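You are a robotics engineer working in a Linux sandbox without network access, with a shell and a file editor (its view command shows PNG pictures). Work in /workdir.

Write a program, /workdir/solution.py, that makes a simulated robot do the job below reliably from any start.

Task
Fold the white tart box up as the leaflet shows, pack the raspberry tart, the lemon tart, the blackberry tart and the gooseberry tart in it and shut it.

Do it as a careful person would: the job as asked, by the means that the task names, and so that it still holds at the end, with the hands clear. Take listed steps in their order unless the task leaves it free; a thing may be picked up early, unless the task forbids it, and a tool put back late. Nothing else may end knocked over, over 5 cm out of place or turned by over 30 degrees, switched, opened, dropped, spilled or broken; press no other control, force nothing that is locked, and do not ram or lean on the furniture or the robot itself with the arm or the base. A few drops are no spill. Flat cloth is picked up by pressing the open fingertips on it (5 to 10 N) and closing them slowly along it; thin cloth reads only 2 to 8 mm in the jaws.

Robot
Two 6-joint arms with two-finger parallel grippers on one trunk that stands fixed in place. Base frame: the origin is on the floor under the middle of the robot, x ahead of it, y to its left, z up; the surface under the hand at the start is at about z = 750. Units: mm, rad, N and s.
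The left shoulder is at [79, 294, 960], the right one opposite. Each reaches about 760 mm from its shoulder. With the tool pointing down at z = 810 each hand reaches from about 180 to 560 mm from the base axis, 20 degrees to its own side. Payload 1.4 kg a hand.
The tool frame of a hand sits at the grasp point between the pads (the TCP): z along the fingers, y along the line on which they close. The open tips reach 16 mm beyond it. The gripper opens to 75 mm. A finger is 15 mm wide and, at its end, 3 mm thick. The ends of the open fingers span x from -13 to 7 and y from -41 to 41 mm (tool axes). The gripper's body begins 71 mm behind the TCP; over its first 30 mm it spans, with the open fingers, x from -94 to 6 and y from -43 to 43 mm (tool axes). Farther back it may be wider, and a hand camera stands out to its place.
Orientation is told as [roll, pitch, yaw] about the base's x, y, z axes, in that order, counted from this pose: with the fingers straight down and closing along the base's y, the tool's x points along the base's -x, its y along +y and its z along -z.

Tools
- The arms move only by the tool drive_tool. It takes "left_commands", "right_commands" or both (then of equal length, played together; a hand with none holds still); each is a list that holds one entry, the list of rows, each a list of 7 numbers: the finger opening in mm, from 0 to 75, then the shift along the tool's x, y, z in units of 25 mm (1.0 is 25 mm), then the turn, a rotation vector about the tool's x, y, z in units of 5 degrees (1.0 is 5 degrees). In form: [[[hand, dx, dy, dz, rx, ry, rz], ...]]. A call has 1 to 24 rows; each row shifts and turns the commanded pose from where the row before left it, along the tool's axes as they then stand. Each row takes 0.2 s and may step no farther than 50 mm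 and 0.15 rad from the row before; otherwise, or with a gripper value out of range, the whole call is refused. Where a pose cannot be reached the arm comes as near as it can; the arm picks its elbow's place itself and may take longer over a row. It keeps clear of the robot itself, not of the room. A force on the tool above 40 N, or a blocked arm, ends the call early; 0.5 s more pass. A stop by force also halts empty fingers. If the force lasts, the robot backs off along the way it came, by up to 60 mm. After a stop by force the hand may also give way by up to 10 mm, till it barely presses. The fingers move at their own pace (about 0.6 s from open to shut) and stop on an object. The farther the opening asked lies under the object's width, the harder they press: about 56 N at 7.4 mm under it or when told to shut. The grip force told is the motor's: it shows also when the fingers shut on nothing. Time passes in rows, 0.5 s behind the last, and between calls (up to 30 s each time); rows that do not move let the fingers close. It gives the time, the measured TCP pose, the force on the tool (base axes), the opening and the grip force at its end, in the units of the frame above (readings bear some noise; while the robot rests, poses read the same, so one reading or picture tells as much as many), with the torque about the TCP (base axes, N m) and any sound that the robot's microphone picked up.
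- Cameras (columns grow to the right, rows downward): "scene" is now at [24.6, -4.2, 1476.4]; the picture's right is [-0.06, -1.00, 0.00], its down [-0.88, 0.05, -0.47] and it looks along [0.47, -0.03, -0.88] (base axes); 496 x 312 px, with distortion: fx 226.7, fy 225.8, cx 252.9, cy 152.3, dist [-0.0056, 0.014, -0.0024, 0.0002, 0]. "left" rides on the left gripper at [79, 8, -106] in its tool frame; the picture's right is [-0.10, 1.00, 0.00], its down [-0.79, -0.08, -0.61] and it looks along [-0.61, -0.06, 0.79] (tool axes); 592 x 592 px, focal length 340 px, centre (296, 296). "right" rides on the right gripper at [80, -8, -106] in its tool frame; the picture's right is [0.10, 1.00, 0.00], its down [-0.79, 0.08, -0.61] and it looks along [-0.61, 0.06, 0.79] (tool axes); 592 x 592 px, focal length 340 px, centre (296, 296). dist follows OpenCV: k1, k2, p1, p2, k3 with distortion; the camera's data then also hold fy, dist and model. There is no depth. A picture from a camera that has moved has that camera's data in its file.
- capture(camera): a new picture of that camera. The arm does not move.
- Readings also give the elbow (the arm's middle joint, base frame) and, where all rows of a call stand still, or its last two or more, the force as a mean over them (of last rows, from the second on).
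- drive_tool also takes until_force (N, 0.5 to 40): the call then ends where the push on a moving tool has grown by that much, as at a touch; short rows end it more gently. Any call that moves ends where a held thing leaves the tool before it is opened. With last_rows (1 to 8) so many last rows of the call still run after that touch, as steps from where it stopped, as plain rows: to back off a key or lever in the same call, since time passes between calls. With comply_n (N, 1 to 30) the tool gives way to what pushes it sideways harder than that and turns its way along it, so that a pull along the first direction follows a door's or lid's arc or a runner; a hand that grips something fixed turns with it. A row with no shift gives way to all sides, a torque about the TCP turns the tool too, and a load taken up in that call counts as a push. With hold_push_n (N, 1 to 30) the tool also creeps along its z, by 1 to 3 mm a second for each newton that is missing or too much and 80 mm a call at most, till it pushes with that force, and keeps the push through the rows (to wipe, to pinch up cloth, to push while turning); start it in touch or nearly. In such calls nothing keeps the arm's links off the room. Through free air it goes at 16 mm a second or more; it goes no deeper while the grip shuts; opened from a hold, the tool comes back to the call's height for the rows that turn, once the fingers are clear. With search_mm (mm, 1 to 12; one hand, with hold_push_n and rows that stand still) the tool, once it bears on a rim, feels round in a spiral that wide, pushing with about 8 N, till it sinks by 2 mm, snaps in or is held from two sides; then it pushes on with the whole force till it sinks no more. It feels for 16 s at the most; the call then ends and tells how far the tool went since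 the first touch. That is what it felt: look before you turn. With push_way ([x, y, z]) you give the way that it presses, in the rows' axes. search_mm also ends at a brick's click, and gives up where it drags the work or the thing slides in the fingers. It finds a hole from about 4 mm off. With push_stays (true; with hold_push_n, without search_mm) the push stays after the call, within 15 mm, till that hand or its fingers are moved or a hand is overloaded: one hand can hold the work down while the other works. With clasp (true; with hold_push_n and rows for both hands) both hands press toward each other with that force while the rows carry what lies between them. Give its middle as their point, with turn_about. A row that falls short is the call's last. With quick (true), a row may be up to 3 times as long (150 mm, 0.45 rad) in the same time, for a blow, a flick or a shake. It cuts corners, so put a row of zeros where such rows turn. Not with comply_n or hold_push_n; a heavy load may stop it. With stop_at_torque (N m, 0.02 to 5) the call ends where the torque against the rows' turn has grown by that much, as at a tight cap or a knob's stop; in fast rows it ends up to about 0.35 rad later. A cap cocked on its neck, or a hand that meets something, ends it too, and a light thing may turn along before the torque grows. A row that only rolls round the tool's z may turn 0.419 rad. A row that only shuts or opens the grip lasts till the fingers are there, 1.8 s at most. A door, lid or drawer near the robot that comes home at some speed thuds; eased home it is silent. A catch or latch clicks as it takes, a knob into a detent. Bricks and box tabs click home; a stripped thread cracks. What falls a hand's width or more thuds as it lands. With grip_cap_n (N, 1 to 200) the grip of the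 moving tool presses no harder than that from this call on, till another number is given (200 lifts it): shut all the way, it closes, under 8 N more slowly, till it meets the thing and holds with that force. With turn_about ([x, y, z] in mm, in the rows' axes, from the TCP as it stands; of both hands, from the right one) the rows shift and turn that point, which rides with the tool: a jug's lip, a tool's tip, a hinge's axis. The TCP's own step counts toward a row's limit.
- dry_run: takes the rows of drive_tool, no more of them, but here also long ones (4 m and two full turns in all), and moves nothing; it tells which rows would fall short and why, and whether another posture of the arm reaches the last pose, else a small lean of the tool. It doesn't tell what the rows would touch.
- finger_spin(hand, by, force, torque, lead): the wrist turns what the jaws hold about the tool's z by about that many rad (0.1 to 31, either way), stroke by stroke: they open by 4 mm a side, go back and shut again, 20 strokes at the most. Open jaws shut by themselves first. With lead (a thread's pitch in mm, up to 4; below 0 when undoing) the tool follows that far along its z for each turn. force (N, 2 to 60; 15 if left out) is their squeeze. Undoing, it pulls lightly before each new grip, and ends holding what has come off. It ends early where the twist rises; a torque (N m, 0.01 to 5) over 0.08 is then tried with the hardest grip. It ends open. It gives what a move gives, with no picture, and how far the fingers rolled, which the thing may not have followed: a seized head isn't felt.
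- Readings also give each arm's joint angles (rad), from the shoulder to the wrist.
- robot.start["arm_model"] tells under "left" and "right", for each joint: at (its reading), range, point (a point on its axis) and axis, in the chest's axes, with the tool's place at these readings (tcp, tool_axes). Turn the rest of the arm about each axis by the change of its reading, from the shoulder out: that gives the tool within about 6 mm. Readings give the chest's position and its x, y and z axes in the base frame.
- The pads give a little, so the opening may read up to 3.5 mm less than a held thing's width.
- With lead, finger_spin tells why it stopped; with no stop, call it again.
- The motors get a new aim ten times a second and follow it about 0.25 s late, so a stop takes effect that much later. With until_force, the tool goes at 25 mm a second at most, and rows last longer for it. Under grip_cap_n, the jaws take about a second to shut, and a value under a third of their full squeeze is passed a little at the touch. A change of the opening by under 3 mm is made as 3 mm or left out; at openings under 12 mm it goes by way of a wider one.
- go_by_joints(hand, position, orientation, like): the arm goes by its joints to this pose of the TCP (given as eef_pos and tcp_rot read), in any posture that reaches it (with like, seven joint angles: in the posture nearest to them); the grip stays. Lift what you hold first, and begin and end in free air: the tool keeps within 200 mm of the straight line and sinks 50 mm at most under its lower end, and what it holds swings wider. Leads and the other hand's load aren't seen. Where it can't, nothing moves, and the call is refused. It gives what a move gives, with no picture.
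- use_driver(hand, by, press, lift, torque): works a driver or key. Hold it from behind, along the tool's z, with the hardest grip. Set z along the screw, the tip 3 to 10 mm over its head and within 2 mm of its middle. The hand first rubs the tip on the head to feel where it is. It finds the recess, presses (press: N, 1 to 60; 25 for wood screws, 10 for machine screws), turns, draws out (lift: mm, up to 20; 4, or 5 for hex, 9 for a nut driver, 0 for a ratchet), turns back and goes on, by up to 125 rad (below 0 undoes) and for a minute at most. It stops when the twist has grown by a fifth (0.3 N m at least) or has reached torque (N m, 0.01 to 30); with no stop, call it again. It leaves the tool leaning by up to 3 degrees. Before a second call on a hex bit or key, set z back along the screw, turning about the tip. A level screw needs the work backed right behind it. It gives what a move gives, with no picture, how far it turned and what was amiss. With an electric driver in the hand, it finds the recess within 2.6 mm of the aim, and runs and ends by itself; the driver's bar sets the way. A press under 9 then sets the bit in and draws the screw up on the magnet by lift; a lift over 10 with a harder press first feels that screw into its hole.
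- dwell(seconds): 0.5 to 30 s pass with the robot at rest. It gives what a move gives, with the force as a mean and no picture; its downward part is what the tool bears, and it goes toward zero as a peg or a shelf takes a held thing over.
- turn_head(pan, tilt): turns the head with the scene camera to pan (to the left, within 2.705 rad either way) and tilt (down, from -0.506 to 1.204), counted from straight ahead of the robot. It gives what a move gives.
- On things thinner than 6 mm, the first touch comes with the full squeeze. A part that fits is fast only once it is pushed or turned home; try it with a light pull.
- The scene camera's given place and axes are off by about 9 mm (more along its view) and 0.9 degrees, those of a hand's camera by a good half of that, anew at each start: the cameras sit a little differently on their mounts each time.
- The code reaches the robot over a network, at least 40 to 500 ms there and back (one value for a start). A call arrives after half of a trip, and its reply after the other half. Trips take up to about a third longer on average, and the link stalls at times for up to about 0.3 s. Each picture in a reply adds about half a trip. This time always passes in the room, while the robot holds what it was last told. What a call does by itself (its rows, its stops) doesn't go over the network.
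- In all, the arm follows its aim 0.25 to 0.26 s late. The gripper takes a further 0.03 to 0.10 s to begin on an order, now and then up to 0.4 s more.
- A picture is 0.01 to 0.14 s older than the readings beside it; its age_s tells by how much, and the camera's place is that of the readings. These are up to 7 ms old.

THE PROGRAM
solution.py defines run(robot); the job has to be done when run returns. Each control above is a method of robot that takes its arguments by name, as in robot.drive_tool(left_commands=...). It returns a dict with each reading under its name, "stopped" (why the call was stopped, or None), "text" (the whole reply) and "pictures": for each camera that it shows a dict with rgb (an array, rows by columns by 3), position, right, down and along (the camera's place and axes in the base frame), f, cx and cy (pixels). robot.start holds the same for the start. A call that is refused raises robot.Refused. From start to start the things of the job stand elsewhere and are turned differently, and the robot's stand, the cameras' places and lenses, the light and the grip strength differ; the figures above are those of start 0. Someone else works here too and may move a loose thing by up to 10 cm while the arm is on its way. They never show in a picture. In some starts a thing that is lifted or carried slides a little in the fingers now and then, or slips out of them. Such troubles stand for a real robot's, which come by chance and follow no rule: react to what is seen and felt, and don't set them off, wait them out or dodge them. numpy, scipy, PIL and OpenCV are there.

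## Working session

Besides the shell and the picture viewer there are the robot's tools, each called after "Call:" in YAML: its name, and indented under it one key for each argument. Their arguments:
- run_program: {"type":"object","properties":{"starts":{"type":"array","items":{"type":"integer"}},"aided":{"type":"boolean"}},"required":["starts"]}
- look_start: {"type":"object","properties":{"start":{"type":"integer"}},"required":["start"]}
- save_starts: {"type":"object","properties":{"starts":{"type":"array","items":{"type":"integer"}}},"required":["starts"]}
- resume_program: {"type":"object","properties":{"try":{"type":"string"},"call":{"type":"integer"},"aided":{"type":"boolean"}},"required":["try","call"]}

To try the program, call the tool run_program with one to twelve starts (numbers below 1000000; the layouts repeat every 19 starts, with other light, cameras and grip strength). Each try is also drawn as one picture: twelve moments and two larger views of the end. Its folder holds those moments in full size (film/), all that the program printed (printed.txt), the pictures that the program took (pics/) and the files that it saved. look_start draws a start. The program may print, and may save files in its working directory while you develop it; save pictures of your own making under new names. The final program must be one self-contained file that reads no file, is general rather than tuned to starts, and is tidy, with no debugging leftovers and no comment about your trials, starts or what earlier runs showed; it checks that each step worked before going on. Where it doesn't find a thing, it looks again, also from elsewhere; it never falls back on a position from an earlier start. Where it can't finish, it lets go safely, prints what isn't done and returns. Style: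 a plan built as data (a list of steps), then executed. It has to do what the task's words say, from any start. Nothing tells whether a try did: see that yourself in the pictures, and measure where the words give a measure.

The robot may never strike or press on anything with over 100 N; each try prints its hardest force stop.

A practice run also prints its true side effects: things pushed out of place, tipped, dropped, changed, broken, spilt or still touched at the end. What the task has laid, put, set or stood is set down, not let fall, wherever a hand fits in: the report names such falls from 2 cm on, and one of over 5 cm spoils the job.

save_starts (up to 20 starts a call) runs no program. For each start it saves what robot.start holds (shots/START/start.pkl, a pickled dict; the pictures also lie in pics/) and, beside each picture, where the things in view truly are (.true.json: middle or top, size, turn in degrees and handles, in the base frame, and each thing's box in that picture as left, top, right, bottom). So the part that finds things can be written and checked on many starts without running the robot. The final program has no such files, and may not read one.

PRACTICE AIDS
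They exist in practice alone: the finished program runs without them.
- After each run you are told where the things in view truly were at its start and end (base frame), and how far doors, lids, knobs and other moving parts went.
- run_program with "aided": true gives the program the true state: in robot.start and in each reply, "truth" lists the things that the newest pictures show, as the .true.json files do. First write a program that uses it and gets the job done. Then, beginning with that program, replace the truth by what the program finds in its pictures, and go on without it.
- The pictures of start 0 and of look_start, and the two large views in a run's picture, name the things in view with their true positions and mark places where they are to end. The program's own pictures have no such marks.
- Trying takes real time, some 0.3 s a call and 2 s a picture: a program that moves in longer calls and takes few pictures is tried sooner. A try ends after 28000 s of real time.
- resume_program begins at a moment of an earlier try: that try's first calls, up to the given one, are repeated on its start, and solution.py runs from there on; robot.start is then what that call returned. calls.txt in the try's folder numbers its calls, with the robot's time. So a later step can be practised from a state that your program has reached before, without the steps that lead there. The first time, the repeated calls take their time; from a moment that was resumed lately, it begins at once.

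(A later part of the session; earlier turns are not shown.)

```bash
cd /workdir; cat crease.py
```

```text
class Crease:
    def __init__(s, key, point, out, length, flip=False, lean=0):
        s.key=key; s.p, s.u, s.L = np.r_[point, CARD], np.r_[out, 0.], length
        s.axis = np.cross(s.u, EZ)
        y = s.u * (-1 if flip else 1); s.side = -1 if flip else 1
        s.R = np.c_[np.cross(y, -EZ), y, -EZ] @ about(EY, -lean)
    def pose(s, d, phi, w, z=0, push=0, jaws=None):
        R = about(s.axis, phi) @ s.R
        return Pose(s.p - d * s.u + z * EZ + R[:, 1] * s.side * w / 2, R, w if jaws is None else jaws, -push * EZ)
def geom(c, d, al, s=0):
    a = np.radians(al); x, z = d + c.L * np.cos(a), c.L * np.sin(a); w = np.sqrt(x * x + z * z - s * s)
    return np.degrees(np.arctan2(z, x) - np.arctan2(s, w)), w
def face(c,a,w,r=16,hand=None,press=0):
    return Pose(c.p-1.5*EZ+about(c.axis,a)@c.u*r,about(c.axis,(a if hand is None else hand)-90)@c.R,w,-press*EZ)
def load(rig,h,c):
    return (np.array(rig.reply[h+'_ft_torque'])@rig.box.rotation)@c.axis*-1
def hold(rig,h,t):
    rig.reply=rig.robot.dwell(seconds=t); rig.after([h])
def travel(rig,h,p,z=90):
    g=rig.goals[h]
    rig.go(h,g.but(tip=[*g.tip[:2],max(g.tip[2],z)],push=(0,0,0)),p.but(tip=[*p.tip[:2],max(p.tip[2],z)]),p,spin=8)
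def nick(rig,h,c,top=32,N=17,S=12,d=18):
    t=-3; from_truth(rig)
    travel(rig,h,c.pose(d, t, 75, 22)); rig.go(h, c.pose(d, t, 75, 5), speed=6, rest=2)
    rig.go(h, c.pose(d, t, 75), c.pose(d, t, 75, 0, N), speed=3, rest=1)
    d=10
    rig.go(h, *[c.pose(d+(w-59)/2, t, w, 0, N, w-1.5) for w in (71,67,63,59)], speed=99, rest=1, grip_cap_n=200)
    rig.go(h, *[c.pose(d, p, 59, 0, N, 0) for p in np.arange(t,3,.6)], speed=99, grip_cap_n=S)
    rig.go(h,*[c.pose(d,*geom(c,d,a),0,N,0) for a in np.arange(6,top+.1,2)],speed=99)
    hold(rig,h,4); p,w=geom(c,d,top)
    rig.go(h,c.pose(d,p,75,0,N),speed=99,rest=1); rig.go(h,c.pose(d,p,75,0,0),c.pose(d,p,75,8,0),c.pose(d,0,75,8,0),spin=5)
def bite(rig,h,c,al,z=4,S=30,top=86):
    from_truth(rig); D=c.L*np.sin(np.radians(al))-z
    span=lambda a: D/np.tan(np.radians(a))+3/np.sin(np.radians(a))
    def at(a,w,out=0,jaws=0):
        a=np.radians(a); return Pose(c.p+c.u*(c.L*np.cos(a)+1.5*np.sin(a)+out-w/2)+EZ*(c.L*np.sin(a)-3-D),c.R,jaws)
    rig.go(h,at(al,75,12,75),speed=5,rest=1)
    rig.go(h,at(al,span(al)),speed=4,rest=3,grip_cap_n=S)
    rig.go(h,*[at(a,span(a)) for a in np.arange(al,top+.1,2 if al<30 else 4)],speed=99,grip_cap_n=200)
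    return c.L-D
def let_go(rig,h,c,a0,b,r):
    rig.go(h,*[face(c,a,0,r) for a in np.linspace(a0,b,8)],face(c,b,60,r+2),face(c,b,60,r+2),face(c,b,60,r+2),face(c,90,60,r+2).but(shift=c.u*15*(b<70)),spin=8)
def overfold(rig,h,c,top,r):
    rig.go(h,*[face(c,a,0,r,press=3) for a in np.arange(90,top+.1,4)],speed=99)
    hold(rig,h,8); let_go(rig,h,c,top,top*.6+3,r); rig.go(h,rig.goals[h].but(tip=[*rig.goals[h].tip[:2],70]))
def wall(rig,h,c,top):
    nick(rig,h,c); r=bite(rig,h,c,16); hold(rig,h,3); let_go(rig,h,c,86,60,r)
    r=bite(rig,h,c,45,14); overfold(rig,h,c,top,r)
def margin(rig,h,poses,other=None):
    arm=rig.arms[h]; o=rig.arms[[x for x in HANDS if x!=h][0]]; q=arm.q; m=1e9
    ob=o.balls(o.q if other is None else other,20)
    for i,p in enumerate(poses):
        q=rig.joints_for(h,p,q) if i else first_joints(rig,h,p)
        if q is None: return -99,None
        m=min(m,np.degrees(arm.chain.room(q))*2,arm.body_gap(q,p.width)-30,gap_between(arm.balls(q,p.width),ob)-28)
    return m,q
def first_joints(rig,h,p):
    arm=rig.arms[h]; W=rig.box.world(p.tip)-rig.box.rotation@p.rotation[:,2]*180-arm.chain.points[0]
    q=rig.joints_for(h,p,np.array([np.arctan2(W[1],W[0]),.6,1.5,.9,1.57,0]))
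    if q is not None: q[5]=(q[5]+np.pi)%(2*np.pi)-np.pi
    return q
def reach_to(rig,h,p,z=90):
    """turns the hand the way that its wrist allows"""
    g=rig.goals[h]; arm=rig.arms[h]; a=g.but(tip=[*g.tip[:2],max(g.tip[2],z)],push=(0,0,0)); b=p.but(tip=[*p.tip[:2],max(p.tip[2],z)])
    qa,qb=rig.joints_for(h,a,arm.q),first_joints(rig,h,b); mid=[]
    if qb is None: raise Trouble('no reach')
    if qa is not None:
        for s in (1/3,2/3):
            P,R=arm.true_pose(qa+(qb-qa)*s); t=a.tip+(b.tip-a.tip)*s; mid.append(Pose(t,rig.box.rotation.T@R,a.width+(b.width-a.width)*s))
    rig.go(h,a,*mid,b,p,spin=7.5)
travel=reach_to
def ear_path(sx,sy,flip,top=140,r=32,z=33):
    P=[]
    for b in np.arange(0,top+1,10):
        R=about(EZ,b*sx*sy); P.append(Pose(np.array([86.5*sx,88*sy,z])+R@EY*sy*r,R@attitude(90+180*flip),0))
    return P
def ear(rig,h,sx,sy,top=140):
    from_truth(rig)
    m,P=max(((margin(rig,h,P)[0],P) for P in (ear_path(sx,sy,f,top) for f in (0,1))),key=lambda x:x[0]); say('ear margin',round(m))
    p=P[0].but(width=50,shift=EX*sx*8)
    travel(rig,h,p.but(shift=EZ*35)); rig.go(h,p,speed=7); rig.go(h,P[0],speed=3,rest=3,grip_cap_n=200)
    rig.go(h,*P,spin=6); hold(rig,h,7)
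    k=int(top*.6/10+.5); rig.go(h,*P[:k-1:-1],P[k].but(width=30),P[k].but(width=30),P[k].but(width=30,shift=EZ*40),spin=7,speed=15)
def pin(rig,h,tip,R,N=10,w=0):
    p=Pose(tip,R,w); travel(rig,h,p.but(shift=EZ*20)); rig.go(h,p,p.but(push=-N*EZ),speed=6,rest=1)
def unpin(rig,h,z=60):
    g=rig.goals[h].but(push=(0,0,0)); rig.go(h,g,g.but(shift=EZ*z),speed=12)
def front_point(g,u,r,off=3.5):
    """a point over the inner wall's outer face for the front wall's angle g and the upper creases' sum u"""
    d=lambda a:np.array([0,np.cos(np.radians(a)),np.sin(np.radians(a))])
    h0=np.array([0,91.6,1.5]); h1=h0+48.9*d(g); h2=h1+6.8*d(g+u/2)
    return h2+r*d(g+u)+off*d(g+u-90),h0,(h1+h2)/2
def front_push(g,u,r,Mg,Mu):
    p,h0,h1=front_point(g,u,r); A=np.array([[-(p-h)[2],(p-h)[1]] for h in (h0,h1)])
    return np.r_[0,np.linalg.solve(A.T@A+30*np.eye(2),A.T@[Mg,Mu])*1000]
LEAN=0
def left_R(phi,flip=False): c=Crease('',[0,0],[0,1],1,flip,LEAN); return about(c.axis,phi)@c.R
def dirv(a): return np.array([0,np.cos(np.radians(a)),np.sin(np.radians(a))])
def curl(rig,path,R,r=33,wait=5):
    P=[Pose(front_point(g,u,r)[0],R,0,dirv(g+u+90)*F) for g,u,F in path]
    rig.go('left',*P,speed=4); hold(rig,'left',wait)
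def raise_wall(rig,R,g0,r=38,top=93,wait=7):
    h='left'; at=lambda g,F:Pose(np.array([0,91.6,1.5])+dirv(g)*r+dirv(g-90)*3.5,R,0,dirv(g+90)*F)
    rig.go(h,Pose([0,175,25],R,0),Pose([0,160,5],R,0),Pose([0,130,4],R,0),speed=6)
    rig.go(h,*[at(g,min(g-g0,45)/6) for g in np.linspace(g0+6,top,8)],speed=4); hold(rig,h,wait)
    rig.go(h,at(70,3),at(50,0),Pose([0,160,40],R,0),Pose([0,200,90],R,0),speed=7)
def straddle(rig,path,r=34,phi=0,flip=True):
    h='right'; R=left_R(phi,flip); u=about(EX,phi)@EY; P=[]
    for g,up,F,w in path:
        p=front_point(g,up,r,2)[0]; P.append(Pose(p+u*w/2,R,w,-EZ*F))
    travel(rig,h,P[0].but(shift=EZ*25),110); rig.go(h,P[0],speed=5)
    rig.go(h,*P,speed=2.5,rest=2,grip_cap_n=200); rig.go(h,P[-1].but(width=0),rest=4)
CR={'FS':Crease('FS',[86.5,0],[1,0],49.1),'NS':Crease('NS',[-86.5,0],[-1,0],49.1),'IW':Crease('IW',[0,144],[0,1],49.6),
    'FWg':Crease('FWg',[81.5,-240],[1,0],41.5),'NW':Crease('NW',[-81.5,-240],[-1,0],41.5),'FL':Crease('FL',[0,-314],[0,-1],41)}
def variant(c,flip,along=0): return Crease(c.key,c.p[:2]+c.axis[:2]*along,c.u[:2],c.L,flip)
def best(rig,h,c,top):
    o=[]
    for f in (0,1):
        v=variant(c,f); o.append((margin(rig,h,[v.pose(18,-3,75,0)]+[face(v,a,0) for a in range(70,top+1,10)]+[face(v,top,0)])[0],f,v))
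    say(c.key,'margins',[round(x[0]) for x in o]); return max(o,key=lambda x:x[0])[2]
def carry(rig,h,x,y,th):
    g=rig.goals[h].but(push=(0,0,0)); new=Frame(x,y,np.radians(th)); P=[]
    for s in np.linspace(0,1,6)[1:]:
        f=Frame(*(rig.box.values+(new.values-rig.box.values)*s)); P.append(Pose(rig.box.local(f.world(g.tip)),rig.box.rotation.T@f.rotation@g.rotation,g.width))
    rig.go(h,*P,speed=12,spin=3,rest=1); rig.set_box(new)
def side_grip(sx,y,z,flip,lean,w=0): return Pose([86.5*sx,y,z],about(EX,lean)@attitude(90+180*flip),w)
def tilt_path(p,sy,top,N=14):
    H=np.array([0,91.6*sy,1.5]); P=[]
    for a in np.arange(0,top+.1,5):
        R=about(EX,-a*sy); P.append(Pose(H+R@(p.tip-H),R@p.rotation,0,-EZ*(3+(N-3)*a/top)))
    return P
def tilt(rig,h,sy,top=90,lean=45,y=0,z=22,N=14):
    from_truth(rig); o=[]
    for sx in (-1,1):
        for f in (0,1):
            P=tilt_path(side_grip(sx,y*sy,z,f,lean*sy),sy,top,N); o.append((margin(rig,h,P)[0],sx,f,P))
    say('tilt margins',[(round(x[0]),x[1],x[2]) for x in o]); m,sx,f,P=max(o,key=lambda x:x[0])
    p=P[0].but(width=50,push=(0,0,0),shift=EX*sx*3)
    travel(rig,h,p.but(shift=EZ*55)); rig.go(h,p,speed=7); rig.go(h,P[0].but(push=(0,0,0)),speed=3,rest=3,grip_cap_n=200)
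    rig.go(h,*P,spin=4,speed=10); hold(rig,h,8); rig.go(h,*P[::-1],spin=6,speed=15); rig.go(h,p,rest=2); rig.go(h,p.but(shift=EZ*55),speed=15)
def straddle(rig,path,r=34,phi=-12,flip=False):
    h='right'; P=[]; from_truth(rig)
    for g,up,F,w,ph in path:
        p=front_point(g,up,r,2)[0]; P.append(Pose(p+about(EX,ph)@EY*w/2,left_R(ph,flip),w,-EZ*F))
    travel(rig,h,P[0].but(shift=EZ*25),110); rig.go(h,P[0],speed=5)
    rig.go(h,*P,speed=2.5,rest=2,grip_cap_n=200); rig.go(h,P[-1].but(width=0),rest=4)
    rig.go(h,P[-1].but(width=40,push=(0,0,0)),rest=2); rig.go(h,rig.goals[h].but(shift=EZ*70),speed=12)
STR=[(52,78,0,75,-12),(55,105,5,75,-12),(70,118,8,62,-12),(84,135,8,45,-10),(90,155,5,28,-5),(90,175,2,13,0)]
def moved(rig,p,f): return Pose(rig.box.local(f.world(p.tip)),rig.box.rotation.T@f.rotation@p.rotation,p.width,p.push)
def blend(a,b,s): return Frame(*(a.values+(b.values-a.values)*s))
def tilt(rig,h,sy,mid,end,lean=47,y=0,z=22,N=14,top=90):
    from_truth(rig); mid,end=[Frame(x,y_,np.radians(t)) for x,y_,t in (mid,end)]
    T=tilt_path(side_grip(-1,y*sy,z,sy<0,lean*sy),sy,top,N); n=len(T)-1
    P=[moved(rig,p,blend(rig.box,mid,min(1,i/n*1.3))) for i,p in enumerate(T)]; Q=[moved(rig,p,blend(end,mid,min(1,i/n*1.3))).but(push=p.push*.6) for i,p in enumerate(T)][::-1]
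    say('tilt margin',margin(rig,h,P)[0],margin(rig,h,Q)[0])
    p=T[0].but(width=50,push=(0,0,0),shift=EX*-3)
    travel(rig,h,p.but(shift=EZ*55)); rig.go(h,p,speed=7); rig.go(h,T[0].but(push=(0,0,0)),speed=3,rest=3,grip_cap_n=200)
    rig.go(h,*P,spin=4,speed=10); hold(rig,h,8); rig.go(h,*Q,spin=6,speed=15); rig.set_box(end); rig.go(h,p,rest=2); rig.go(h,p.but(shift=EZ*55),speed=15)
def pressing(R,u,point,H,w,F):
    """the outer finger's tip on a point"""
    return Pose(point-about(np.cross(u,EZ),H-90)@u*w/2,about(np.cross(u,EZ),H-90)@R,w,-EZ*F)
def inner_wall(rig,g0=52,r=28,grip=((52,0,0),(53,30,2),(55,60,4),(58,90,5)),press=((60,95,135,16,5),(66,105,115,30,7),(75,115,100,40,9),(82,125,90,45,10))):
    h='right'; from_truth(rig); R=left_R(0)
    at=lambda g,u,F,w=0,r=r:Pose(front_point(g,u,r,0)[0],left_R(g+u-90),w,-EZ*F)
    travel(rig,h,at(g0,0,0,50,70),110); rig.go(h,at(g0,0,0,50),speed=7); rig.go(h,at(g0,0,0),rest=4,grip_cap_n=200)
    rig.go(h,*[at(*x) for x in grip],spin=3,speed=8); hold(rig,h,3)
    P=[pressing(R,EY,front_point(g,u,r,2)[0],H,w,F) for g,u,H,w,F in press]
    rig.go(h,*P,spin=3,speed=4); hold(rig,h,7)
    rig.go(h,*[pressing(R,EY,front_point(g,u,r,2)[0],90,60,F) for g,u,F in ((70,110,4),(58,85,1),(52,70,0))],speed=6); rig.go(h,rig.goals[h].but(shift=[0,10,40]))
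FWC=Crease('FW',[0,91.6],[0,1],48.9)
def on_iw(g,u,r,F=0,w=0): return Pose(front_point(g,u,r,0)[0],left_R(g+u-90),w,-EZ*F)
def lift_front(rig):
    h='right'; c=Crease('IW',[0,141],[0,1],52.6); nick(rig,h,c,S=8); r=bite(rig,h,CR['IW'],16)-3
    rig.go(h,*[on_iw(g,u,r,2) for g,u in ((0,88),(10,88),(20,89),(30,91),(40,95),(50,100))],spin=3,speed=6); hold(rig,h,7)
    rig.go(h,on_iw(40,80,r),on_iw(28,58,r),on_iw(28,58,r+2,0,60),on_iw(28,58,r+2,0,60),on_iw(28,58,75,0,60),spin=6,speed=12)
def front_up(rig,H=52,r=30):
    h='right'; from_truth(rig); c=Crease('FW',[0,91.6],[0,1],48.9,False,LEAN); low=np.array([0,91.6+r,6.]); R=left_R(H-90); up=dirv(H+90)
    at=lambda w,s=0:Pose(low+up*w/2+dirv(H)*s,R,w)
    rig.go(h,at(75,80),spin=7); rig.go(h,at(75),speed=7,rest=1)
    rig.go(h,*[at(w) for w in (60,45,30,20)],face(c,H,0,r+3),speed=6,rest=3,grip_cap_n=200)
    rig.go(h,*[face(c,a,0,r+3,press=3) for a in np.arange(H,94.1,4)],speed=99); hold(rig,h,8)
    rig.go(h,*[face(c,a,0,r+3) for a in (80,68,56)],face(c,56,30,r+3),face(c,56,30,r+3),face(c,56,30,130),speed=12)
def inner_wall(rig,g0=52,r=28,grip=((52,5,0),(53,30,2),(55,60,4),(58,90,5)),press=((60,95,135,16,5),(66,105,115,30,7),(75,115,100,40,9),(82,125,90,45,10))):
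    h='right'; from_truth(rig); R=left_R(0)
    rig.go(h,on_iw(g0,5,70,0,60)); rig.go(h,on_iw(g0,5,r,0,60),speed=7); rig.go(h,on_iw(g0,5,r),rest=4,grip_cap_n=200)
    rig.go(h,*[on_iw(g,u,r,F) for g,u,F in grip],spin=3,speed=8); hold(rig,h,3)
    P=[pressing(R,EY,front_point(g,u,r,2)[0],H,w,F) for g,u,H,w,F in press]
    rig.go(h,*P,spin=3,speed=4); hold(rig,h,7)
    rig.go(h,*[pressing(R,EY,front_point(g,u,r,2)[0],90,60,F) for g,u,F in ((70,110,4),(58,85,1),(52,70,0))],speed=6); rig.go(h,rig.goals[h].but(shift=[0,10,40]))
def ease(rig,h,c,r,a=50):
    rig.go(h,face(c,90,50,r).but(shift=c.u*(r+4)*np.cos(np.radians(a))-EZ*r*(1-np.sin(np.radians(a)))*.5),speed=6,rest=1)
def wall(rig,h,c,top):
    nick(rig,h,c); r=bite(rig,h,c,16); hold(rig,h,3); ease(rig,h,c,r)
    r=bite(rig,h,c,45,14); overfold(rig,h,c,top,r)
def truth_shape(rig): return Shape({MINE[k]:v for k,v in angles(rig.reply).items()})
def sight(rig,h,free=(),reach=25,swing=8):
    if not hasattr(rig,'shape'): rig.shape=truth_shape(rig)
    if not hasattr(rig.robot,'r') or not hasattr(rig.robot.r,'finger_spin') or 'pictures' not in rig.robot.start:
        if 'truth' in rig.reply: from_truth(rig); rig.shape=truth_shape(rig)
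        return
    v=rig.look(h); f=fit_box(v,rig.box,rig.shape,reach,swing,free); tip=rig.box.world(rig.where(h).tip)
    cv2.imwrite(f'fit_{rig.robot.n:03d}.jpg',draw_fit(f))
    seen=f.pose[0]+f.pose[1]@v.rotation.T@(tip-v.position); T=v.rotation@f.pose[1].T; yaw=np.arctan2(T[1,0]-T[0,1],T[0,0]+T[1,1])
    o=tip-turn([0,0,yaw])@seen; b=tbox(rig.robot.last); A=angles(rig.robot.last); INV={v:k for k,v in MINE.items()}
    tb=Frame(b['centre'][0],b['centre'][1],np.radians(b['yaw']-180))
    say(f"  sight {f.share:.2f} {f.count:.0f} tip{seen.round(1).tolist()} vs truth{(seen-tb.local(tip)).round(1).tolist()} yaw{(np.degrees(yaw)-b['yaw']+360)%360-180:.1f} tilt{np.degrees(rotvec(T.T@turn([0,0,yaw])))[:2].round(1).tolist()}",*[f"{INV[k]}={f.shape.angles[k]:.0f}/{A.get(INV[k],-99):.0f}" for k in free])
    if f.share>.55: rig.set_box(Frame(o[0],o[1],yaw)); rig.shape=f.shape
    return f
def setang(rig,**k): rig.shape=rig.shape.but({MINE[n]:v for n,v in k.items()})
def nick(rig,h,c,top=32,N=17,S=12,d=18):
    t=-2.6
    travel(rig,h,c.pose(d, t, 75, 22)); sight(rig,h); rig.go(h, c.pose(d, t, 75, 6), speed=6, rest=2); sight(rig,h,reach=6,swing=2)
    rig.go(h, c.pose(d, t, 75, 5), rest=1); rig.settle(h,1.5,2,(1,1,0))
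    rig.go(h, c.pose(d, t, 75), c.pose(d, t, 75, 0, N), speed=3, rest=1); sight(rig,h,reach=6,swing=2)
    w1=c.L+12
    rig.go(h, *[c.pose(12+(w-w1)/2, t, w, 0, N, w-1.5) for w in np.linspace(75,w1,5)[1:]], speed=99, rest=1, grip_cap_n=200)
    rig.go(h, c.pose(12, t, w1, 0, N, 0), rest=3, grip_cap_n=S)
    w1=rig.reply[h+'_width']; d=w1-c.L
    if d<5: say('pin too near',d); d=12; w1=c.L+d
    rig.go(h, *[c.pose(d, p, w1, 0, N, 0) for p in np.arange(t,3,.6)],*[c.pose(d,*geom(c,d,a),0,N,0) for a in np.arange(6,top+.1,2)],speed=99)
    hold(rig,h,4); p,w=geom(c,d,top)
    rig.go(h,c.pose(d,p,75,0,N),speed=99,rest=1); rig.go(h,c.pose(d,p,75,0,0),c.pose(d,p,75,8,0),c.pose(d,0,75,8,0),spin=5)
    setang(rig,**{c.key:16}); sight(rig,h,[MINE[c.key]])
def bite(rig,h,c,al,z=4,S=30,top=86):
    D=c.L*np.sin(np.radians(al))-z
    span=lambda a: D/np.tan(np.radians(a))+3/np.sin(np.radians(a))
    def at(a,w,out=0,jaws=0):
        a=np.radians(a); return Pose(c.p+c.u*(c.L*np.cos(a)+1.5*np.sin(a)+out-w/2)+EZ*(c.L*np.sin(a)-3-D),c.R,jaws)
    rig.go(h,at(al,75,12,75),speed=5,rest=1)
    rig.go(h,at(al,span(al)),speed=4,rest=3,grip_cap_n=S)
    rig.go(h,*[at(a,span(a)) for a in np.arange(al,top+.1,2 if al<30 else 4)],speed=99,grip_cap_n=200)
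    return c.L-D
def wall(rig,h,c,top):
    k=MINE[c.key]; nick(rig,h,c); r=bite(rig,h,c,rig.shape.angles[k]); hold(rig,h,3); ease(rig,h,c,r)
    setang(rig,**{c.key:48}); sight(rig,h,[k])
    r=bite(rig,h,c,45,14); overfold(rig,h,c,top,r); setang(rig,**{c.key:top*.6-3}); sight(rig,h,[k])
def bite(rig,h,c,al,z=4,top=86):
    D=c.L*np.sin(np.radians(al))-z
    span=lambda a: D/np.tan(np.radians(a))+3/np.sin(np.radians(a))
    def at(a,w,out=0,jaws=0):
        a=np.radians(a); return Pose(c.p+c.u*(c.L*np.cos(a)+1.5*np.sin(a)+out-w/2)+EZ*(c.L*np.sin(a)-3-D),c.R,jaws)
    rig.go(h,at(al,75,10,75),speed=5,rest=1)
    w=span(al); rig.go(h,at(al,w+6,3,w+6),speed=4,rest=2,grip_cap_n=200)
    rig.go(h,at(al,w),at(al,w),*[at(a,span(a)) for a in np.arange(al,top+.1,2 if al<30 else 4)],speed=99)
    return c.L-D
def pinR(b,l,ro): return about(EZ,b)@about(EY,l)@about(EZ,ro)@DOWN
def ear(rig,h,sx,sy,top=140):
    k=('F' if sx>0 else 'N')+('Fe' if sy>0 else 'Be')
    m,P=max(((margin(rig,h,P)[0],P) for P in (ear_path(sx,sy,f,top) for f in (0,1))),key=lambda x:x[0]); say('ear margin',round(m))
    p=P[0].but(width=50,shift=EX*sx*9)
    travel(rig,h,p.but(shift=EZ*45)); sight(rig,h,reach=12,swing=4); rig.go(h,p,speed=9); rig.go(h,p.but(width=12),P[0],speed=3,rest=3,grip_cap_n=200)
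    rig.go(h,*P,spin=6); hold(rig,h,7)
    n=int(top*.6/10+.5); rig.go(h,*P[:n-1:-1],P[n].but(width=8),P[n].but(width=14),P[n].but(width=30),P[n].but(width=30,shift=EZ*40),spin=7,speed=15); setang(rig,**{k:80})
def lpin(rig,x,b,l=48,N=8):
    if rig.goals['left'].push.any(): unpin(rig,'left',40)
    pin(rig,'left',[x,176,4.5],pinR(b,l,270),N)
def ears(rig):
    lpin(rig,0,120); ear(rig,'right',1,1); ear(rig,'right',1,-1); ear(rig,'right',-1,-1); lpin(rig,60,85); ear(rig,'right',-1,1)
    unpin(rig,'left'); park(rig,'left')
def park(rig,h): reach_to(rig,h,Pose(rig.box.local([230,400 if h=='left' else -400,930]),rig.box.rotation.T@attitude(0),75))
def move_box(rig,x,y,th,h='right',sx=-1):
    k='near side' if sx<0 else 'far side'; c=best(rig,h,CR['NS' if sx<0 else 'FS'],90); a=rig.shape.angles[k]
    p=face(c,90,50,26).but(shift=c.u*30*np.cos(np.radians(a)))
    travel(rig,h,p.but(shift=EZ*55)); sight(rig,h,reach=15,swing=5); rig.go(h,p,speed=10)
    rig.go(h,p.but(width=14),face(c,86,0,26),rest=3,grip_cap_n=200); carry(rig,h,x,y,th)
    rig.go(h,face(c,a,0,26),face(c,a,14,26),face(c,a,40,26),face(c,a,40,26),face(c,90,40,80),speed=15); sight(rig,h,reach=15,swing=5)
def lift_front(rig):
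    h='right'; c=Crease('IW',[0,142],[0,1],51.6,False,LEAN); nick(rig,h,c,S=10)
    r=bite(rig,h,Crease('IW',[0,144],[0,1],49.6,False,LEAN),17)-3
    rig.go(h,*[on_iw(g,u,r,2) for g,u in ((0,88),(10,88),(20,89),(30,91),(40,95),(50,102))],spin=3,speed=6); hold(rig,h,7)
    rig.go(h,on_iw(40,80,r),on_iw(27,60,r),on_iw(27,60,r+2,0,14),on_iw(27,60,r+2,0,60),on_iw(27,63,75,0,60),spin=6,speed=12)
    setang(rig,FW=26,WT=29,IW=29); sight(rig,h,['front wall','wall top','inner wall'])
def deep_bite(rig,g0,r=30):
    h='right'; R=left_R(0); c=Crease('FW',[0,91.6],[0,1],48.9,False,LEAN)
    span=lambda g:(48.9+3.4-r)*np.cos(np.radians(g))+3
    at=lambda g,w,jaws,up=0:Pose(np.array([10,91.6,1.5+up])+dirv(g)*r+dirv(g+90)*1.5+EY*w/2,R,jaws)
    rig.go(h,at(g0,60,60,70),speed=15); rig.go(h,at(g0,60,60,3),speed=8,rest=1)
    rig.go(h,at(g0,span(g0)+8,span(g0)+8,1),speed=4,rest=2,grip_cap_n=200)
    rig.go(h,*[at(g,span(g),max(0,span(g)-7)*(span(g)>15)) for g in np.arange(g0,90,4)],speed=99)
    rig.go(h,*[face(c,a,0,r,press=3).but(shift=EX*10) for a in (90,94)],speed=99); hold(rig,h,8)
    rig.go(h,*[face(c,a,0,r).but(shift=EX*10) for a in (80,68,56)],face(c,56,14,r),face(c,56,30,r),face(c,56,30,r),face(c,56,30,125),speed=12)
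    setang(rig,FW=53,WT=3,IW=3); sight(rig,h,['front wall','wall top','inner wall'])
def lift_front(rig):
    h='right'; c=Crease('IW',[0,142.5],[0,1],51.1,False,LEAN); nick(rig,h,c,top=54,S=10); setang(rig,IW=10,WT=12)
    r=bite(rig,h,Crease('IW',[0,144],[0,1],49.6,False,LEAN),21)-3
    rig.go(h,*[on_iw(g,u,r,2) for g,u in ((0,88),(10,88),(20,89),(30,91),(40,95),(50,102))],spin=3,speed=6); hold(rig,h,7)
    rig.go(h,on_iw(40,80,r),on_iw(27,60,r),on_iw(27,60,r+2,0,14),on_iw(27,60,r+2,0,60),on_iw(27,63,75,0,60),spin=6,speed=12)
    setang(rig,FW=26,WT=29,IW=29); sight(rig,h,['front wall','wall top','inner wall'])
def tilt_poses(sx,sy,flip,lean,y,top,z=24,a=96,N=5):
    c=CR['NS' if sx<0 else 'FS']; wall=about(c.axis,a-90)
    p=Pose(c.p-1.5*EZ+wall@EZ*(z-1.5)+EY*y*sy,wall@about(EX,lean*sy)@attitude(90+180*flip),0); H=np.array([0,91.6*sy,1.5])
    return [Pose(H+about(EX,-t*sy)@(p.tip-H),about(EX,-t*sy)@p.rotation,0,-EZ*N*min(1,.4+t/25)) for t in np.linspace(0,top,int(top/5)+1)]
def tilt(rig,h,sx,sy,lean,y,top,N=6):
    k='near side' if sx<0 else 'far side'; a=rig.shape.angles[k]; c=CR['NS' if sx<0 else 'FS']
    f=[f for f in (0,1) if tilt_poses(sx,sy,f,lean,y,top)[0].rotation[2,0]<0][0]
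    P=tilt_poses(sx,sy,f,lean,y,top,N=N); p=tilt_poses(sx,sy,f,lean,y,0,a=90)[0].but(push=(0,0,0),shift=c.u*30*np.cos(np.radians(a)))
    travel(rig,h,p.but(width=50,shift=EZ*60),120); sight(rig,h,reach=15,swing=5); rig.go(h,p.but(width=50),speed=10)
    rig.go(h,p.but(width=14),p,rest=3,grip_cap_n=200); rig.go(h,P[0],spin=3)
    rig.go(h,*P[:len(P)//2],spin=4,speed=10); rig.go(h,*P[len(P)//2:],spin=4,speed=10); hold(rig,h,8); rig.go(h,*P[::-1],spin=5,speed=15)
    rig.go(h,p,p.but(width=14),p.but(width=40),p.but(width=40),p.but(width=40,shift=EZ*80),speed=15)
def inner_wall(rig,g0,r=26,x=0):
    h='right'; from_truth(rig); R=left_R(0)
    at=lambda g,u,F=0,w=0,r=r:on_iw(g,u,r,F,w).but(shift=EX*x)
    T0=max(g0,55); turned=lambda p:p.but(rotation=left_R(T0-90))
    travel(rig,h,turned(at(g0,0,0,60,75)),130); rig.go(h,turned(at(g0,0,0,60)),speed=8); rig.go(h,turned(at(g0,0,0,20)),at(T0,0),rest=4,grip_cap_n=200)
    rig.go(h,*[at(g,u,F) for g,u,F in ((62,15,3),(68,40,5))],spin=3,speed=8); rig.go(h,at(70,62,6),at(72,80,6),spin=3,speed=8); hold(rig,h,3)
    for g,u,H,w,F in ((74,90,137,16,6),(76,102,118,30,7),(80,115,102,40,8),(85,128,90,45,8)):
        rig.go(h,pressing(R,EY,front_point(g,u,r,2)[0]+EX*x,H,w,F),spin=3,speed=4)
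    hold(rig,h,7)
    rig.go(h,*[pressing(R,EY,front_point(g,u,r,2)[0]+EX*x,90,60,F) for g,u,F in ((70,110,4),(58,85,1),(52,70,0))],speed=6); rig.go(h,rig.goals[h].but(shift=[0,10,40]))
def fold_over(rig,g0,r=26,x=0,F=10,drag=.42,lead=6):
    h='right'; R=left_R(0)
    at=lambda g,u,F=0,w=0,r=r,dy=0:on_iw(g,u,r,F,w).but(shift=[x,-dy,0],push=[0,-F*drag,-F])
    T0=max(g0,55); turned=lambda p:p.but(rotation=left_R(T0-90))
    travel(rig,h,turned(at(g0,0,0,60,75)),130); rig.go(h,turned(at(g0,0,0,60)),speed=8); rig.go(h,turned(at(g0,0,0,20)),at(T0,0),rest=4,grip_cap_n=200)
    rig.go(h,at(64,15),at(70,40),at(72,60,2),spin=4,speed=8); rig.go(h,at(80,66,F*.7,dy=lead/2),at(90,62,F,dy=lead),spin=3,speed=4); hold(rig,h,3)
    for g,u,H,w in ((90,75,140,16),(90,90,125,30),(90,110,105,40),(88,130,90,45),(84,148,90,45)):
        k=np.interp(u,[90,150],[1,-.5])
        rig.go(h,pressing(R,EY,front_point(g,u,r+2,2)[0]+[x,-lead*max(k,0),0],H,w,F).but(push=[0,-F*drag*k,-F]),spin=3,speed=4)
    hold(rig,h,7)
    rig.go(h,*[pressing(R,EY,front_point(g,u,r+2,2)[0]+EX*x,90,45,F) for g,u,F in ((80,120,5),(65,100,2),(50,80,0))],speed=6); rig.go(h,rig.goals[h].but(shift=[0,10,30]))
def straddle(rig,g0,u0,r=32,F=10,drag=.42,lead=6,x=0):
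    h='right'; from_truth(rig); P=[]
    for g,u,f,w,ph,k in ((g0,u0-4,0,75,-10,0),((g0+90)/2,u0,.5,75,-10,1),(88,u0+10,1,66,-10,1),(90,115,1,56,-10,.7),(90,135,.8,42,-8,0),(90,155,.5,27,-4,0),(90,175,.2,13,0,0)):
        p=front_point(g,u,r,2)[0]+[x,-lead*k*f,0]; P.append(Pose(p+about(EX,ph)@EY*w/2,left_R(ph),w,[0,-F*f*drag*k,-F*f]))
    travel(rig,h,P[0].but(shift=EZ*25),110); rig.go(h,P[0],speed=5)
    for p in P[1:]: rig.go(h,p,speed=2.5,grip_cap_n=200)
    rig.go(h,P[-1].but(width=0),rest=4)
    rig.go(h,P[-1].but(width=40,push=(0,0,0)),rest=2); rig.go(h,rig.goals[h].but(shift=EZ*70),speed=12)
def truth_pose(rig,h,r,H,w,F):
    A=angles(rig.reply); g,a,b=A['FW'],A['WT'],A['IW']
    p=np.array([0,91.6,1.5])+48.9*dirv(g)+6.8*dirv(g+a)+r*dirv(g+a+b)+1.5*dirv(g+a+b-90); T=g+a+b
    return pressing(left_R(0),EY,p,H,w,0).but(push=dirv(np.clip(T+55,262,400))*F),T
def front_point(g,u,r,off=3.5):
    wt=np.interp(u,[0,40,125,180],[0,13,17,90])
    h0=np.array([0,91.6,1.5]); h1=h0+48.9*dirv(g); h2=h1+6.8*dirv(g+wt)
    return h2+r*dirv(g+u)+off*dirv(g+u-90),h0,(h1+h2)/2
def resync(rig,h):
    arm=rig.arms[h]; arm.q,arm.command=arm.joints(rig.reply),read_pose(rig.reply,h); arm.lead=np.zeros(6); rig.trim[h]=np.zeros(3)
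    rig.goals[h]=rig.goals[h].but(push=(0,0,0)); rig.goals[h]=rig.where(h)
def straddle(rig,g0,u0,r=33,F=11,drag=.42,lead=5,x=0):
    h='right'; from_truth(rig); P=[]
    for g,u,f,w,ph,k in ((g0,u0-6,0,75,-10,0),(g0+4,u0+6,.4,75,-10,.6),((g0+90)/2+4,u0+14,.7,75,-10,1),(88,max(u0+18,98),1,66,-10,1),(90,115,1,52,-10,.5),(90,135,1,38,-8,0),(90,155,.7,25,-4,0),(90,175,.4,12,0,0)):
        p=front_point(g,u,r,2)[0]+[x,-lead*k*f,0]; P.append(Pose(p+about(EX,ph)@EY*w/2,left_R(ph),w,[0,-F*f*drag*k,-F*f]))
    travel(rig,h,P[0].but(shift=EZ*25),110); rig.go(h,P[0],speed=5)
    for p in P[1:]: rig.go(h,p,speed=2.5,grip_cap_n=200)
    rig.go(h,P[-1].but(width=0),rest=4); hold(rig,h,4)
    rig.go(h,P[-1].but(width=16,push=(0,0,0)),rest=2); rig.go(h,P[-1].but(width=40,push=(0,0,0)),rest=2); rig.go(h,rig.goals[h].but(shift=EZ*70),speed=12)
```

```bash
cd /workdir; cat src/b_vision.py; cat mkx.py fake.py lg q.py last.py mont.py
```

```text
class View:
    """A picture and the pose of its camera."""

    def __init__(self, picture):
        self.rgb = np.ascontiguousarray(picture["rgb"])
        self.focal = np.array([picture["f"], picture.get("fy", picture["f"])])
        self.centre = np.array([picture["cx"], picture["cy"]])
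        self.dist = np.array(picture.get("dist", np.zeros(5)), float)
        self.position = np.array(picture["position"], float)
        self.rotation = orthonormal(np.array([picture["right"], picture["down"], picture["along"]]).T)
        self.size = np.array(self.rgb.shape[1::-1])

    def project(self, points, pose=None):
        position, rotation = pose or (self.position, self.rotation)
        local = (points - position) @ rotation
        depth = np.maximum(local[..., 2], 1e-3)
        x, y = local[..., 0] / depth, local[..., 1] / depth
        if self.dist.any():
            k1, k2, p1, p2, k3 = self.dist
            r2 = np.minimum(x * x + y * y, 3.0)
            k = 1 + r2 * (k1 + r2 * (k2 + r2 * k3))
            x, y = x * k + 2 * p1 * x * y + p2 * (r2 + 2 * x * x), y * k + p1 * (r2 + 2 * y * y) + 2 * p2 * x * y
        return np.stack([x, y], -1) * self.focal + self.centre

    def rays(self, pixels):
        xy = (np.asarray(pixels, float) - self.centre) / self.focal
        if self.dist.any():
            xy = cv2.undistortPoints(xy.reshape(-1, 1, 2), np.eye(3), self.dist).reshape(xy.shape)
        return np.concatenate([xy, np.ones(xy.shape[:-1] + (1,))], -1) @ self.rotation.T

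    def on_level(self, pixels, z):
        rays = self.rays(pixels)
        return self.position + rays * ((z - self.position[2]) / rays[..., 2])[..., None]

    def inside(self, pixels, border=4):
        return ((pixels > border) & (pixels < self.size - 1 - border)).all(-1)

    def whiteness(self, blur=0.8):
        """High on the card, low on the wood."""
        return np.log(cv2.GaussianBlur(self.rgb[..., 2].astype(np.float32), (0, 0), blur) + 20)

    def dark(self):
        """Where the black parts of the robot are."""
        value = self.rgb.max(2)
        mask = (value < 0.5 * np.percentile(value, 75)).astype(np.uint8)
        return cv2.dilate(cv2.morphologyEx(mask, cv2.MORPH_OPEN, np.ones((7, 7))), np.ones((9, 9))) > 0


class Frame:
    """Where the box lies on the table."""

    def __init__(self, x, y, yaw):
        self.values = np.array([x, y, yaw], float)
        self.origin, self.rotation = np.array([x, y, TABLE]), turn([0, 0, yaw])

    def world(self, points):
        return np.asarray(points, float) @ self.rotation.T + self.origin

    def local(self, points):
        return (np.asarray(points, float) - self.origin) @ self.rotation


def in_front(view, pose, polygon):
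    """The part of a polygon that lies before the camera."""
    depth = (polygon - pose[0]) @ pose[1][:, 2] - 15
    kept = []
    for i in range(len(polygon)):
        if depth[i - 1] * depth[i] < 0:
            kept.append(polygon[i] + (polygon[i - 1] - polygon[i]) * depth[i] / (depth[i] - depth[i - 1]))
        if depth[i] >= 0:
            kept.append(polygon[i])
    return kept


def silhouette(view, pose, shape):
    """The pixels that the card covers."""
    mask = np.zeros(view.size[::-1], np.uint8)
    for faces in shape.faces():
        corners = in_front(view, pose, faces[0]) + in_front(view, pose, faces[1])
        if len(corners) > 2:
            pixels = np.round(view.project(np.array(corners), pose) * 4).astype(np.int32)
            cv2.fillConvexPoly(mask, cv2.convexHull(pixels), 1, shift=2)
    return mask > 0


class Outline:
    """Those edge samples of a shape that a camera sees against the background."""

    def __init__(self, view, pose, shape, hidden):
        points, out, normals = shape.edges()
        along = np.cross(out, normals)
        pixels = view.project(points, pose)
        tangent = view.project(points + along, pose) - pixels
        length = np.linalg.norm(tangent, axis=1) + 1e-9
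        across = np.c_[-tangent[:, 1], tangent[:, 0]] / length[:, None]
        across *= np.sign(((view.project(points + out, pose) - pixels) * across).sum(1))[:, None]
        face = np.sign(((view.project(points + normals, pose) - pixels) * across).sum(1)) * CARD / 2
        points = points + normals * face[:, None]
        pixels, covered = view.project(points, pose), silhouette(view, pose, shape)
        seen = view.inside(pixels, 8) & ((points - pose[0]) @ pose[1][:, 2] > 30)
        for mask, offset in ((hidden, 0), (covered, 2.5), (covered, 5)):
            columns, rows = np.round(pixels[seen] + across[seen] * offset).astype(int).T
            seen[seen] = ~mask[rows, columns]
        self.seen, self.face = seen, face[seen, None]
        self.points, self.pixels, self.across = points[seen], pixels[seen], across[seen]
        self.weight = np.minimum(length[seen], 1.0)

    def on(self, shape):
        """The same samples with the creases at other angles."""
        points, _, normals = shape.edges()
        return points[self.seen] + normals[self.seen] * self.face


def nearest_steps(white, pixels, across, reach):
    """The strongest step from card to wood within reach of each pixel, and a weight for it."""
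    offsets = np.arange(-reach - 1, reach + 1.01, 0.25)
    line = pixels[:, None] + across[:, None] * offsets[None, :, None]
    profile = map_coordinates(white, [line[..., 1], line[..., 0]], order=1, mode="nearest")
    steps = profile[:, :-8] - profile[:, 8:]
    best, height = steps.argmax(1), steps.max(1)
    weight = np.clip(height / 0.12, 0, 1) * (height > 0.035) * (best > 0) * (best < steps.shape[1] - 1)
    return pixels + across * offsets[4:-4][best][:, None], weight


class Fit:
    """A camera's pose in the box frame and the card's shape, fitted to the card's edges in a picture."""

    def __init__(self, view, pose, shape, spread):
        self.view, self.pose, self.shape = view, pose, shape
        self.white, self.hidden = view.whiteness(), view.dark()
        self.guess, self.prior = pose, np.diag(np.array(spread, float) ** -2)
        self.share, self.count, self.covariance = 0.0, 0.0, None

    def outline(self):
        return Outline(self.view, self.pose, self.shape, self.hidden)

    def search(self, positions, rotations, blur):
        """How well the outline lies on edges from each of these camera poses."""
        outline = self.outline()
        some = slice(None, None, len(outline.points) // 150 + 1)
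        smooth = cv2.GaussianBlur(self.white, (0, 0), blur)
        slope = np.stack([cv2.Sobel(smooth, cv2.CV_32F, 1, 0), cv2.Sobel(smooth, cv2.CV_32F, 0, 1)], -1) * blur / 8
        slope[self.hidden] = slope[[0, -1]] = slope[:, [0, -1]] = 0
        pixels = self.view.project(outline.points[some], (positions[:, None], rotations))
        pixels = np.clip(pixels + 0.5, 0, self.view.size - 1).astype(int)
        rise = -(slope[pixels[..., 1], pixels[..., 0]] * outline.across[some]).sum(-1)
        return np.clip(rise, -0.036, 0.036) @ outline.weight[some]

    def refine(self, reaches, free=()):
        """Draws the outline onto the edges within ever smaller reaches; free names the creases that may turn."""
        first = self.shape
        for reach in reaches:
            outline = self.outline()
            if outline.weight.sum() < 12:
                self.share = 0.0
                return
            found, weight = nearest_steps(self.white, outline.pixels, outline.across, reach)
            turned = [outline.on(self.shape.but({name: self.shape.angles[name] + 1})) - outline.points for name in free]
            change = np.zeros(len(free))
            for _ in range(3):
                position, rotation = self.pose
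                points = outline.points + sum(way * degrees for way, degrees in zip(turned, change))
                local, normal = (points - position) @ rotation, outline.across
                miss = ((self.view.project(points, self.pose) - found) * normal).sum(1)
                pull = np.c_[normal, -(normal * local[:, :2]).sum(1) / local[:, 2]] * self.view.focal[0] / local[:, 2:] @ rotation.T
                jac = np.column_stack([np.cross(pull, points - position), -pull] + [(pull * way).sum(1) for way in turned])
                trust = weight * outline.weight / (1 + (4 * miss / reach) ** 2)
                prior = block_diag(self.prior, np.eye(len(free)) / 3.0 ** 2)
                away = np.r_[rotvec(rotation @ self.guess[1].T), position - self.guess[0],
                             np.array([self.shape.angles[name] - first.angles[name] for name in free]) + change]
                information = jac.T @ (jac * trust[:, None]) / 4 + prior
                step = -np.linalg.solve(information, jac.T @ (trust * miss) / 4 + prior @ away)
                self.pose, change = (position + step[3:6], turn(step[:3]) @ rotation), change + step[6:]
            self.shape = self.shape.but({name: self.shape.angles[name] + degrees for name, degrees in zip(free, change)})
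        self.count = outline.weight @ ((np.abs(miss) < 1.3) & (weight > 0))
        self.share = self.count / max(outline.weight.sum(), 30)
        self.covariance = np.linalg.inv(information)[:6, :6]

    def best_of(self, positions, rotations, blur, free=()):
        """Tries the most promising of these camera poses and keeps the one that fits best."""
        score, shape, tried = self.search(positions, rotations, blur), self.shape, []
        points = self.outline().points[::10]
        if len(points) < 2:
            return self
        pixels = self.view.project(points, (positions[:, None], rotations))
        for _ in range(4):
            best = score.argmax()
            score[np.median(np.linalg.norm(pixels - pixels[best], axis=2), axis=1) < 4 * blur] = -np.inf
            self.pose, self.shape = (positions[best], rotations[best]), shape
            self.refine([4 * blur, 3 * blur, 2 * blur, 1.5 * blur, 3, 2.5, 2.5], free)
            tried.append((self.share, self.count, self.pose, self.shape, self.covariance))
            if self.share > 0.8:
                break
        self.share, self.count, self.pose, self.shape, self.covariance = max(tried, key=lambda entry: entry[0])
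        return self


def lattice(*spans):
    """All combinations of values from -reach to reach, for pairs of reach and step."""
    axes = [np.arange(-round(reach / step), round(reach / step) + 1) * step for reach, step in spans]
    return np.stack(np.meshgrid(*axes), -1).reshape(-1, len(spans))


def fit_camera(view, box, span):
    """Fits a hand's camera to the flat blank when the hand may point elsewhere by span (rad)."""
    position, rotation = box.local(view.position), box.rotation.T @ view.rotation
    turns = Rotation.from_rotvec(lattice((span, 0.012), (span, 0.012), (0.05, 0.025))).as_matrix()
    fit = Fit(view, (position, rotation), Shape({}), [0.05] * 3 + [8.0] * 3)
    return fit.best_of(np.tile(position, (len(turns), 1)), rotation @ turns, 3.0)


def fit_box(view, box, shape, reach, swing, free=()):
    """Fits the card when it may have slid by reach (mm) and turned by swing (degrees)."""
    position, rotation = box.local(view.position), box.rotation.T @ view.rotation
    fit = Fit(view, (position, rotation), shape, [0.015, 0.015, 1.0, 100.0, 100.0, 2.0])
    points = fit.outline().points
    if len(points) < 12:
        return fit
    distance = np.linalg.norm(points - position, axis=1)
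    pivot = np.average(points, 0, distance ** -2) * [1, 1, 0]
    step = max(reach / 11, np.percentile(distance, 25) * 5 / view.focal[0])
    moves = lattice((reach, step), (reach, step), (np.radians(swing), step / 150))
    turns = Rotation.from_rotvec(moves[:, 2:] * EZ).as_matrix()
    blur = 0.55 * step * view.focal[0] / np.percentile(distance, 25)
    return fit.best_of(turns @ (position - pivot) + pivot + moves * [1, 1, 0], turns @ rotation, blur, free)


def find_finger_tips(pictures):
    """The pixels of the two open finger tips, from pictures with changing backgrounds."""
    value = np.median([cv2.GaussianBlur(p.max(2).astype(np.float32), (0, 0), 0.6) for p in pictures], 0)
    tips = []
    for left in (140, 330):
        window = cv2.resize(value[210:330, left:left + 120], None, fx=4, fy=4, interpolation=cv2.INTER_LINEAR)
        level = (np.percentile(window, 4) + np.percentile(window, 70)) / 2
        _, labels = cv2.connectedComponents((window < level).astype(np.uint8))
        lowest = labels[-1][labels[-1] > 0]
        if not len(lowest):
            return None
        rows, columns = np.nonzero(labels == np.bincount(lowest).argmax())
        if rows.min() < 8:
            return None
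        tips.append([left + (columns[rows <= rows.min() + 10].mean() - 1.5) / 4, 210 + (rows.min() - 2) / 4])
    return np.array(tips)
"""mkx.py [run-glob checkpoint]: builds solution.py from src + dev + exp.py"""
import sys,glob,base64
s='\n\n'.join(open(f).read() for f in sorted(glob.glob('src/[a-z]_*.py'))+['src/dev.py','exp.py'])
if len(sys.argv)>2:
    f=sorted(glob.glob(f'runs/{sys.argv[1]}*/ck_'+(f'at_{sys.argv[2]}.pkl' if sys.argv[2].isdigit() else f'{sys.argv[2]}_*.pkl')))[-1]; print(f)
    s+=f"\nRESUME={base64.b64encode(open(f,'rb').read())!r}\n"
open('solution.py','w').write(s); compile(s,'s','exec')
"""kinematic stand-in: checks reach and arm-arm clearance of a resumed experiment"""
import runpy,sys,os,numpy as np,pickle,traceback
G=runpy.run_path('solution.py'); g=G['run'].__globals__
os.makedirs('/tmp/fk',exist_ok=True); os.chdir('/tmp/fk'); open('log.txt','w')
class Fake:
    class Refused(Exception): pass
    start={}
    def rep(s):
        r={'text':'','stopped':None,'t':0}
        for h,a in s.rig.arms.items():
            p,R=a.chain.forward(a.q)[:2]
            r[h+'_eef_pos']=p; r[h+'_tcp_rot']=g['Rotation'].from_matrix(R@g['DOWN']).as_euler('xyz'); r[h+'_joint angles']=np.insert(a.q,2,0)
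            r[h+'_width']=s.rig.goals[h].width; r[h+'_contact_force']=[0,0,0]; r[h+'_gripper_force']=0; r[h+'_ft_torque']=[0,0,0]
        return r
    def __getattr__(s,k): return lambda **kw: s.rep()
F=Fake(); old=g['restore']
def restore(robot):
    rig,e=old(robot); F.rig=rig; return rig,e
import collections; g['angles']=lambda r:collections.defaultdict(lambda:30.); g['restore']=restore; g['checkpoint']=lambda *a,**k:None
Rig=g['Rig']; rows_for=Rig.rows_for; pend={}
def rf(self,hand,poses):
    o=rows_for(self,hand,poses); pend[hand]=o; return o
Rig.rows_for=rf
def after(self,hands):
    self.reply=F.rep(); n=len(pend[hands[0]][0]); worst=1e9; low=1e9
    for i in range(n):
        B=[a.balls(pend[h][1][i][0],pend[h][0][i][0]) if h in hands else a.balls(a.q,self.goals[h].width) for h,a in self.arms.items()]
        worst=min(worst,g['gap_between'](*B)); low=min([low]+[(b[4:,2]-b[4:,3]).min()-750 for b,h in zip(B,self.arms) if not self.goals[h].push.any()])
    body=min(self.arms[h].body_gap(x[0],40) for h in hands for x in pend[h][1])
    if worst<30 or low<-1 or body<30: print('call',self.robot.n,hands,'gap',round(worst),'low',round(low),'body',round(body))
if 'drag' in g:
    od=g['drag']
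    def nd(rig,h,x,y,th,*a,**k): od(rig,h,x,y,th,*a,**k); rig.set_box(g['Frame'](x,y,np.radians(th)))
    g['drag']=nd
Rig.after=after; Rig.look=lambda s,c: s.robot.capture(camera=c)
try: G['run'](F); print('fake ok')
except Exception as e: print('FAKE FAIL',repr(e),[f'{f.name}:{f.line[:80]}' for f in traceback.extract_tb(e.__traceback__)[1:-2]][-3:])
#!/bin/bash
d=$(ls -d /workdir/runs/${2}* | tail -1); echo $d; tail -n ${1:-60} $d/log.txt | sed -E "${S:-s/ M\[[^ ]*//}" | cut -c1-${W:-200}; tail -5 $d/printed.txt 2>/dev/null | cut -c1-300
import runpy,os,sys,numpy as np
G=runpy.run_path('/workdir/solution.py'); G=G['run'].__globals__; globals().update(G)
class R0: start={}; Refused=Exception
rig,_=restore(R0()); h='right'; G['say']=lambda *a:None
import sys,glob,os
from mont import mont
d=sorted(glob.glob('runs/*'))[-1] if len(sys.argv)<4 else sorted(glob.glob('runs/'+sys.argv[3]))[-1]
fs=sorted(glob.glob(d+'/pics/*.png'))[-int(sys.argv[1]):]
mont(fs,'v/a.png',min(4,len(fs)),float(sys.argv[2]))
import sys, cv2, numpy as np
def mont(files, out, cols, scale=1.0, labels=True):
    ims=[cv2.imread(f) if isinstance(f,str) else f for f in files]
    ims=[cv2.resize(i,None,fx=scale,fy=scale,interpolation=cv2.INTER_CUBIC if scale>1 else cv2.INTER_AREA) for i in ims]
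    h=max(i.shape[0] for i in ims); w=max(i.shape[1] for i in ims)
    rows=(len(ims)+cols-1)//cols
    M=np.zeros((rows*h,cols*w,3),np.uint8)
    for k,i in enumerate(ims):
        M[k//cols*h:k//cols*h+i.shape[0],k%cols*w:k%cols*w+i.shape[1]]=i
        if labels and isinstance(files[k],str):
            cv2.putText(M,files[k][-26:],(k%cols*w+3,k//cols*h+14),0,0.45,(255,0,255),1)
    cv2.imwrite(out,M)
if __name__=='__main__':
    mont(sys.argv[4:],sys.argv[1],int(sys.argv[2]),float(sys.argv[3]))
```

```bash
cd /workdir; ls runs | tail -25; ls start0/pics v | head -60; cat runs/045_start14/printed.txt | tail -5; ls runs/045_start14
```

```text
021_start0
022_start0
023_start14
024_start0
025_start14
026_start14
027_start14
028_start14
029_start14
030_start14
031_start14
032_start14
033_start14
034_start14
035_start14
036_start14
037_start14
038_start14
039_start14
040_start14
041_start14
042_start14
043_start14
044_start14
045_start14
start0/pics:
000_left.json
000_left.png
000_right.json
000_right.png
000_scene.json
000_scene.png

v:
a.png
b.png
ortho0.png
ortho0m.png
ortho7.png
ortho7m.png
calls.txt
ck_at_163.pkl
ck_at_164.pkl
ck_at_165.pkl
ck_at_166.pkl
ck_at_167.pkl
ck_at_168.pkl
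ck_at_169.pkl
ck_at_170.pkl
ck_at_171.pkl
ck_at_172.pkl
ck_at_173.pkl
ck_at_174.pkl
ck_at_175.pkl
ck_at_176.pkl
ck_at_177.pkl
film
film.png
log.txt
printed.txt
rec.pkl
solution.py
```

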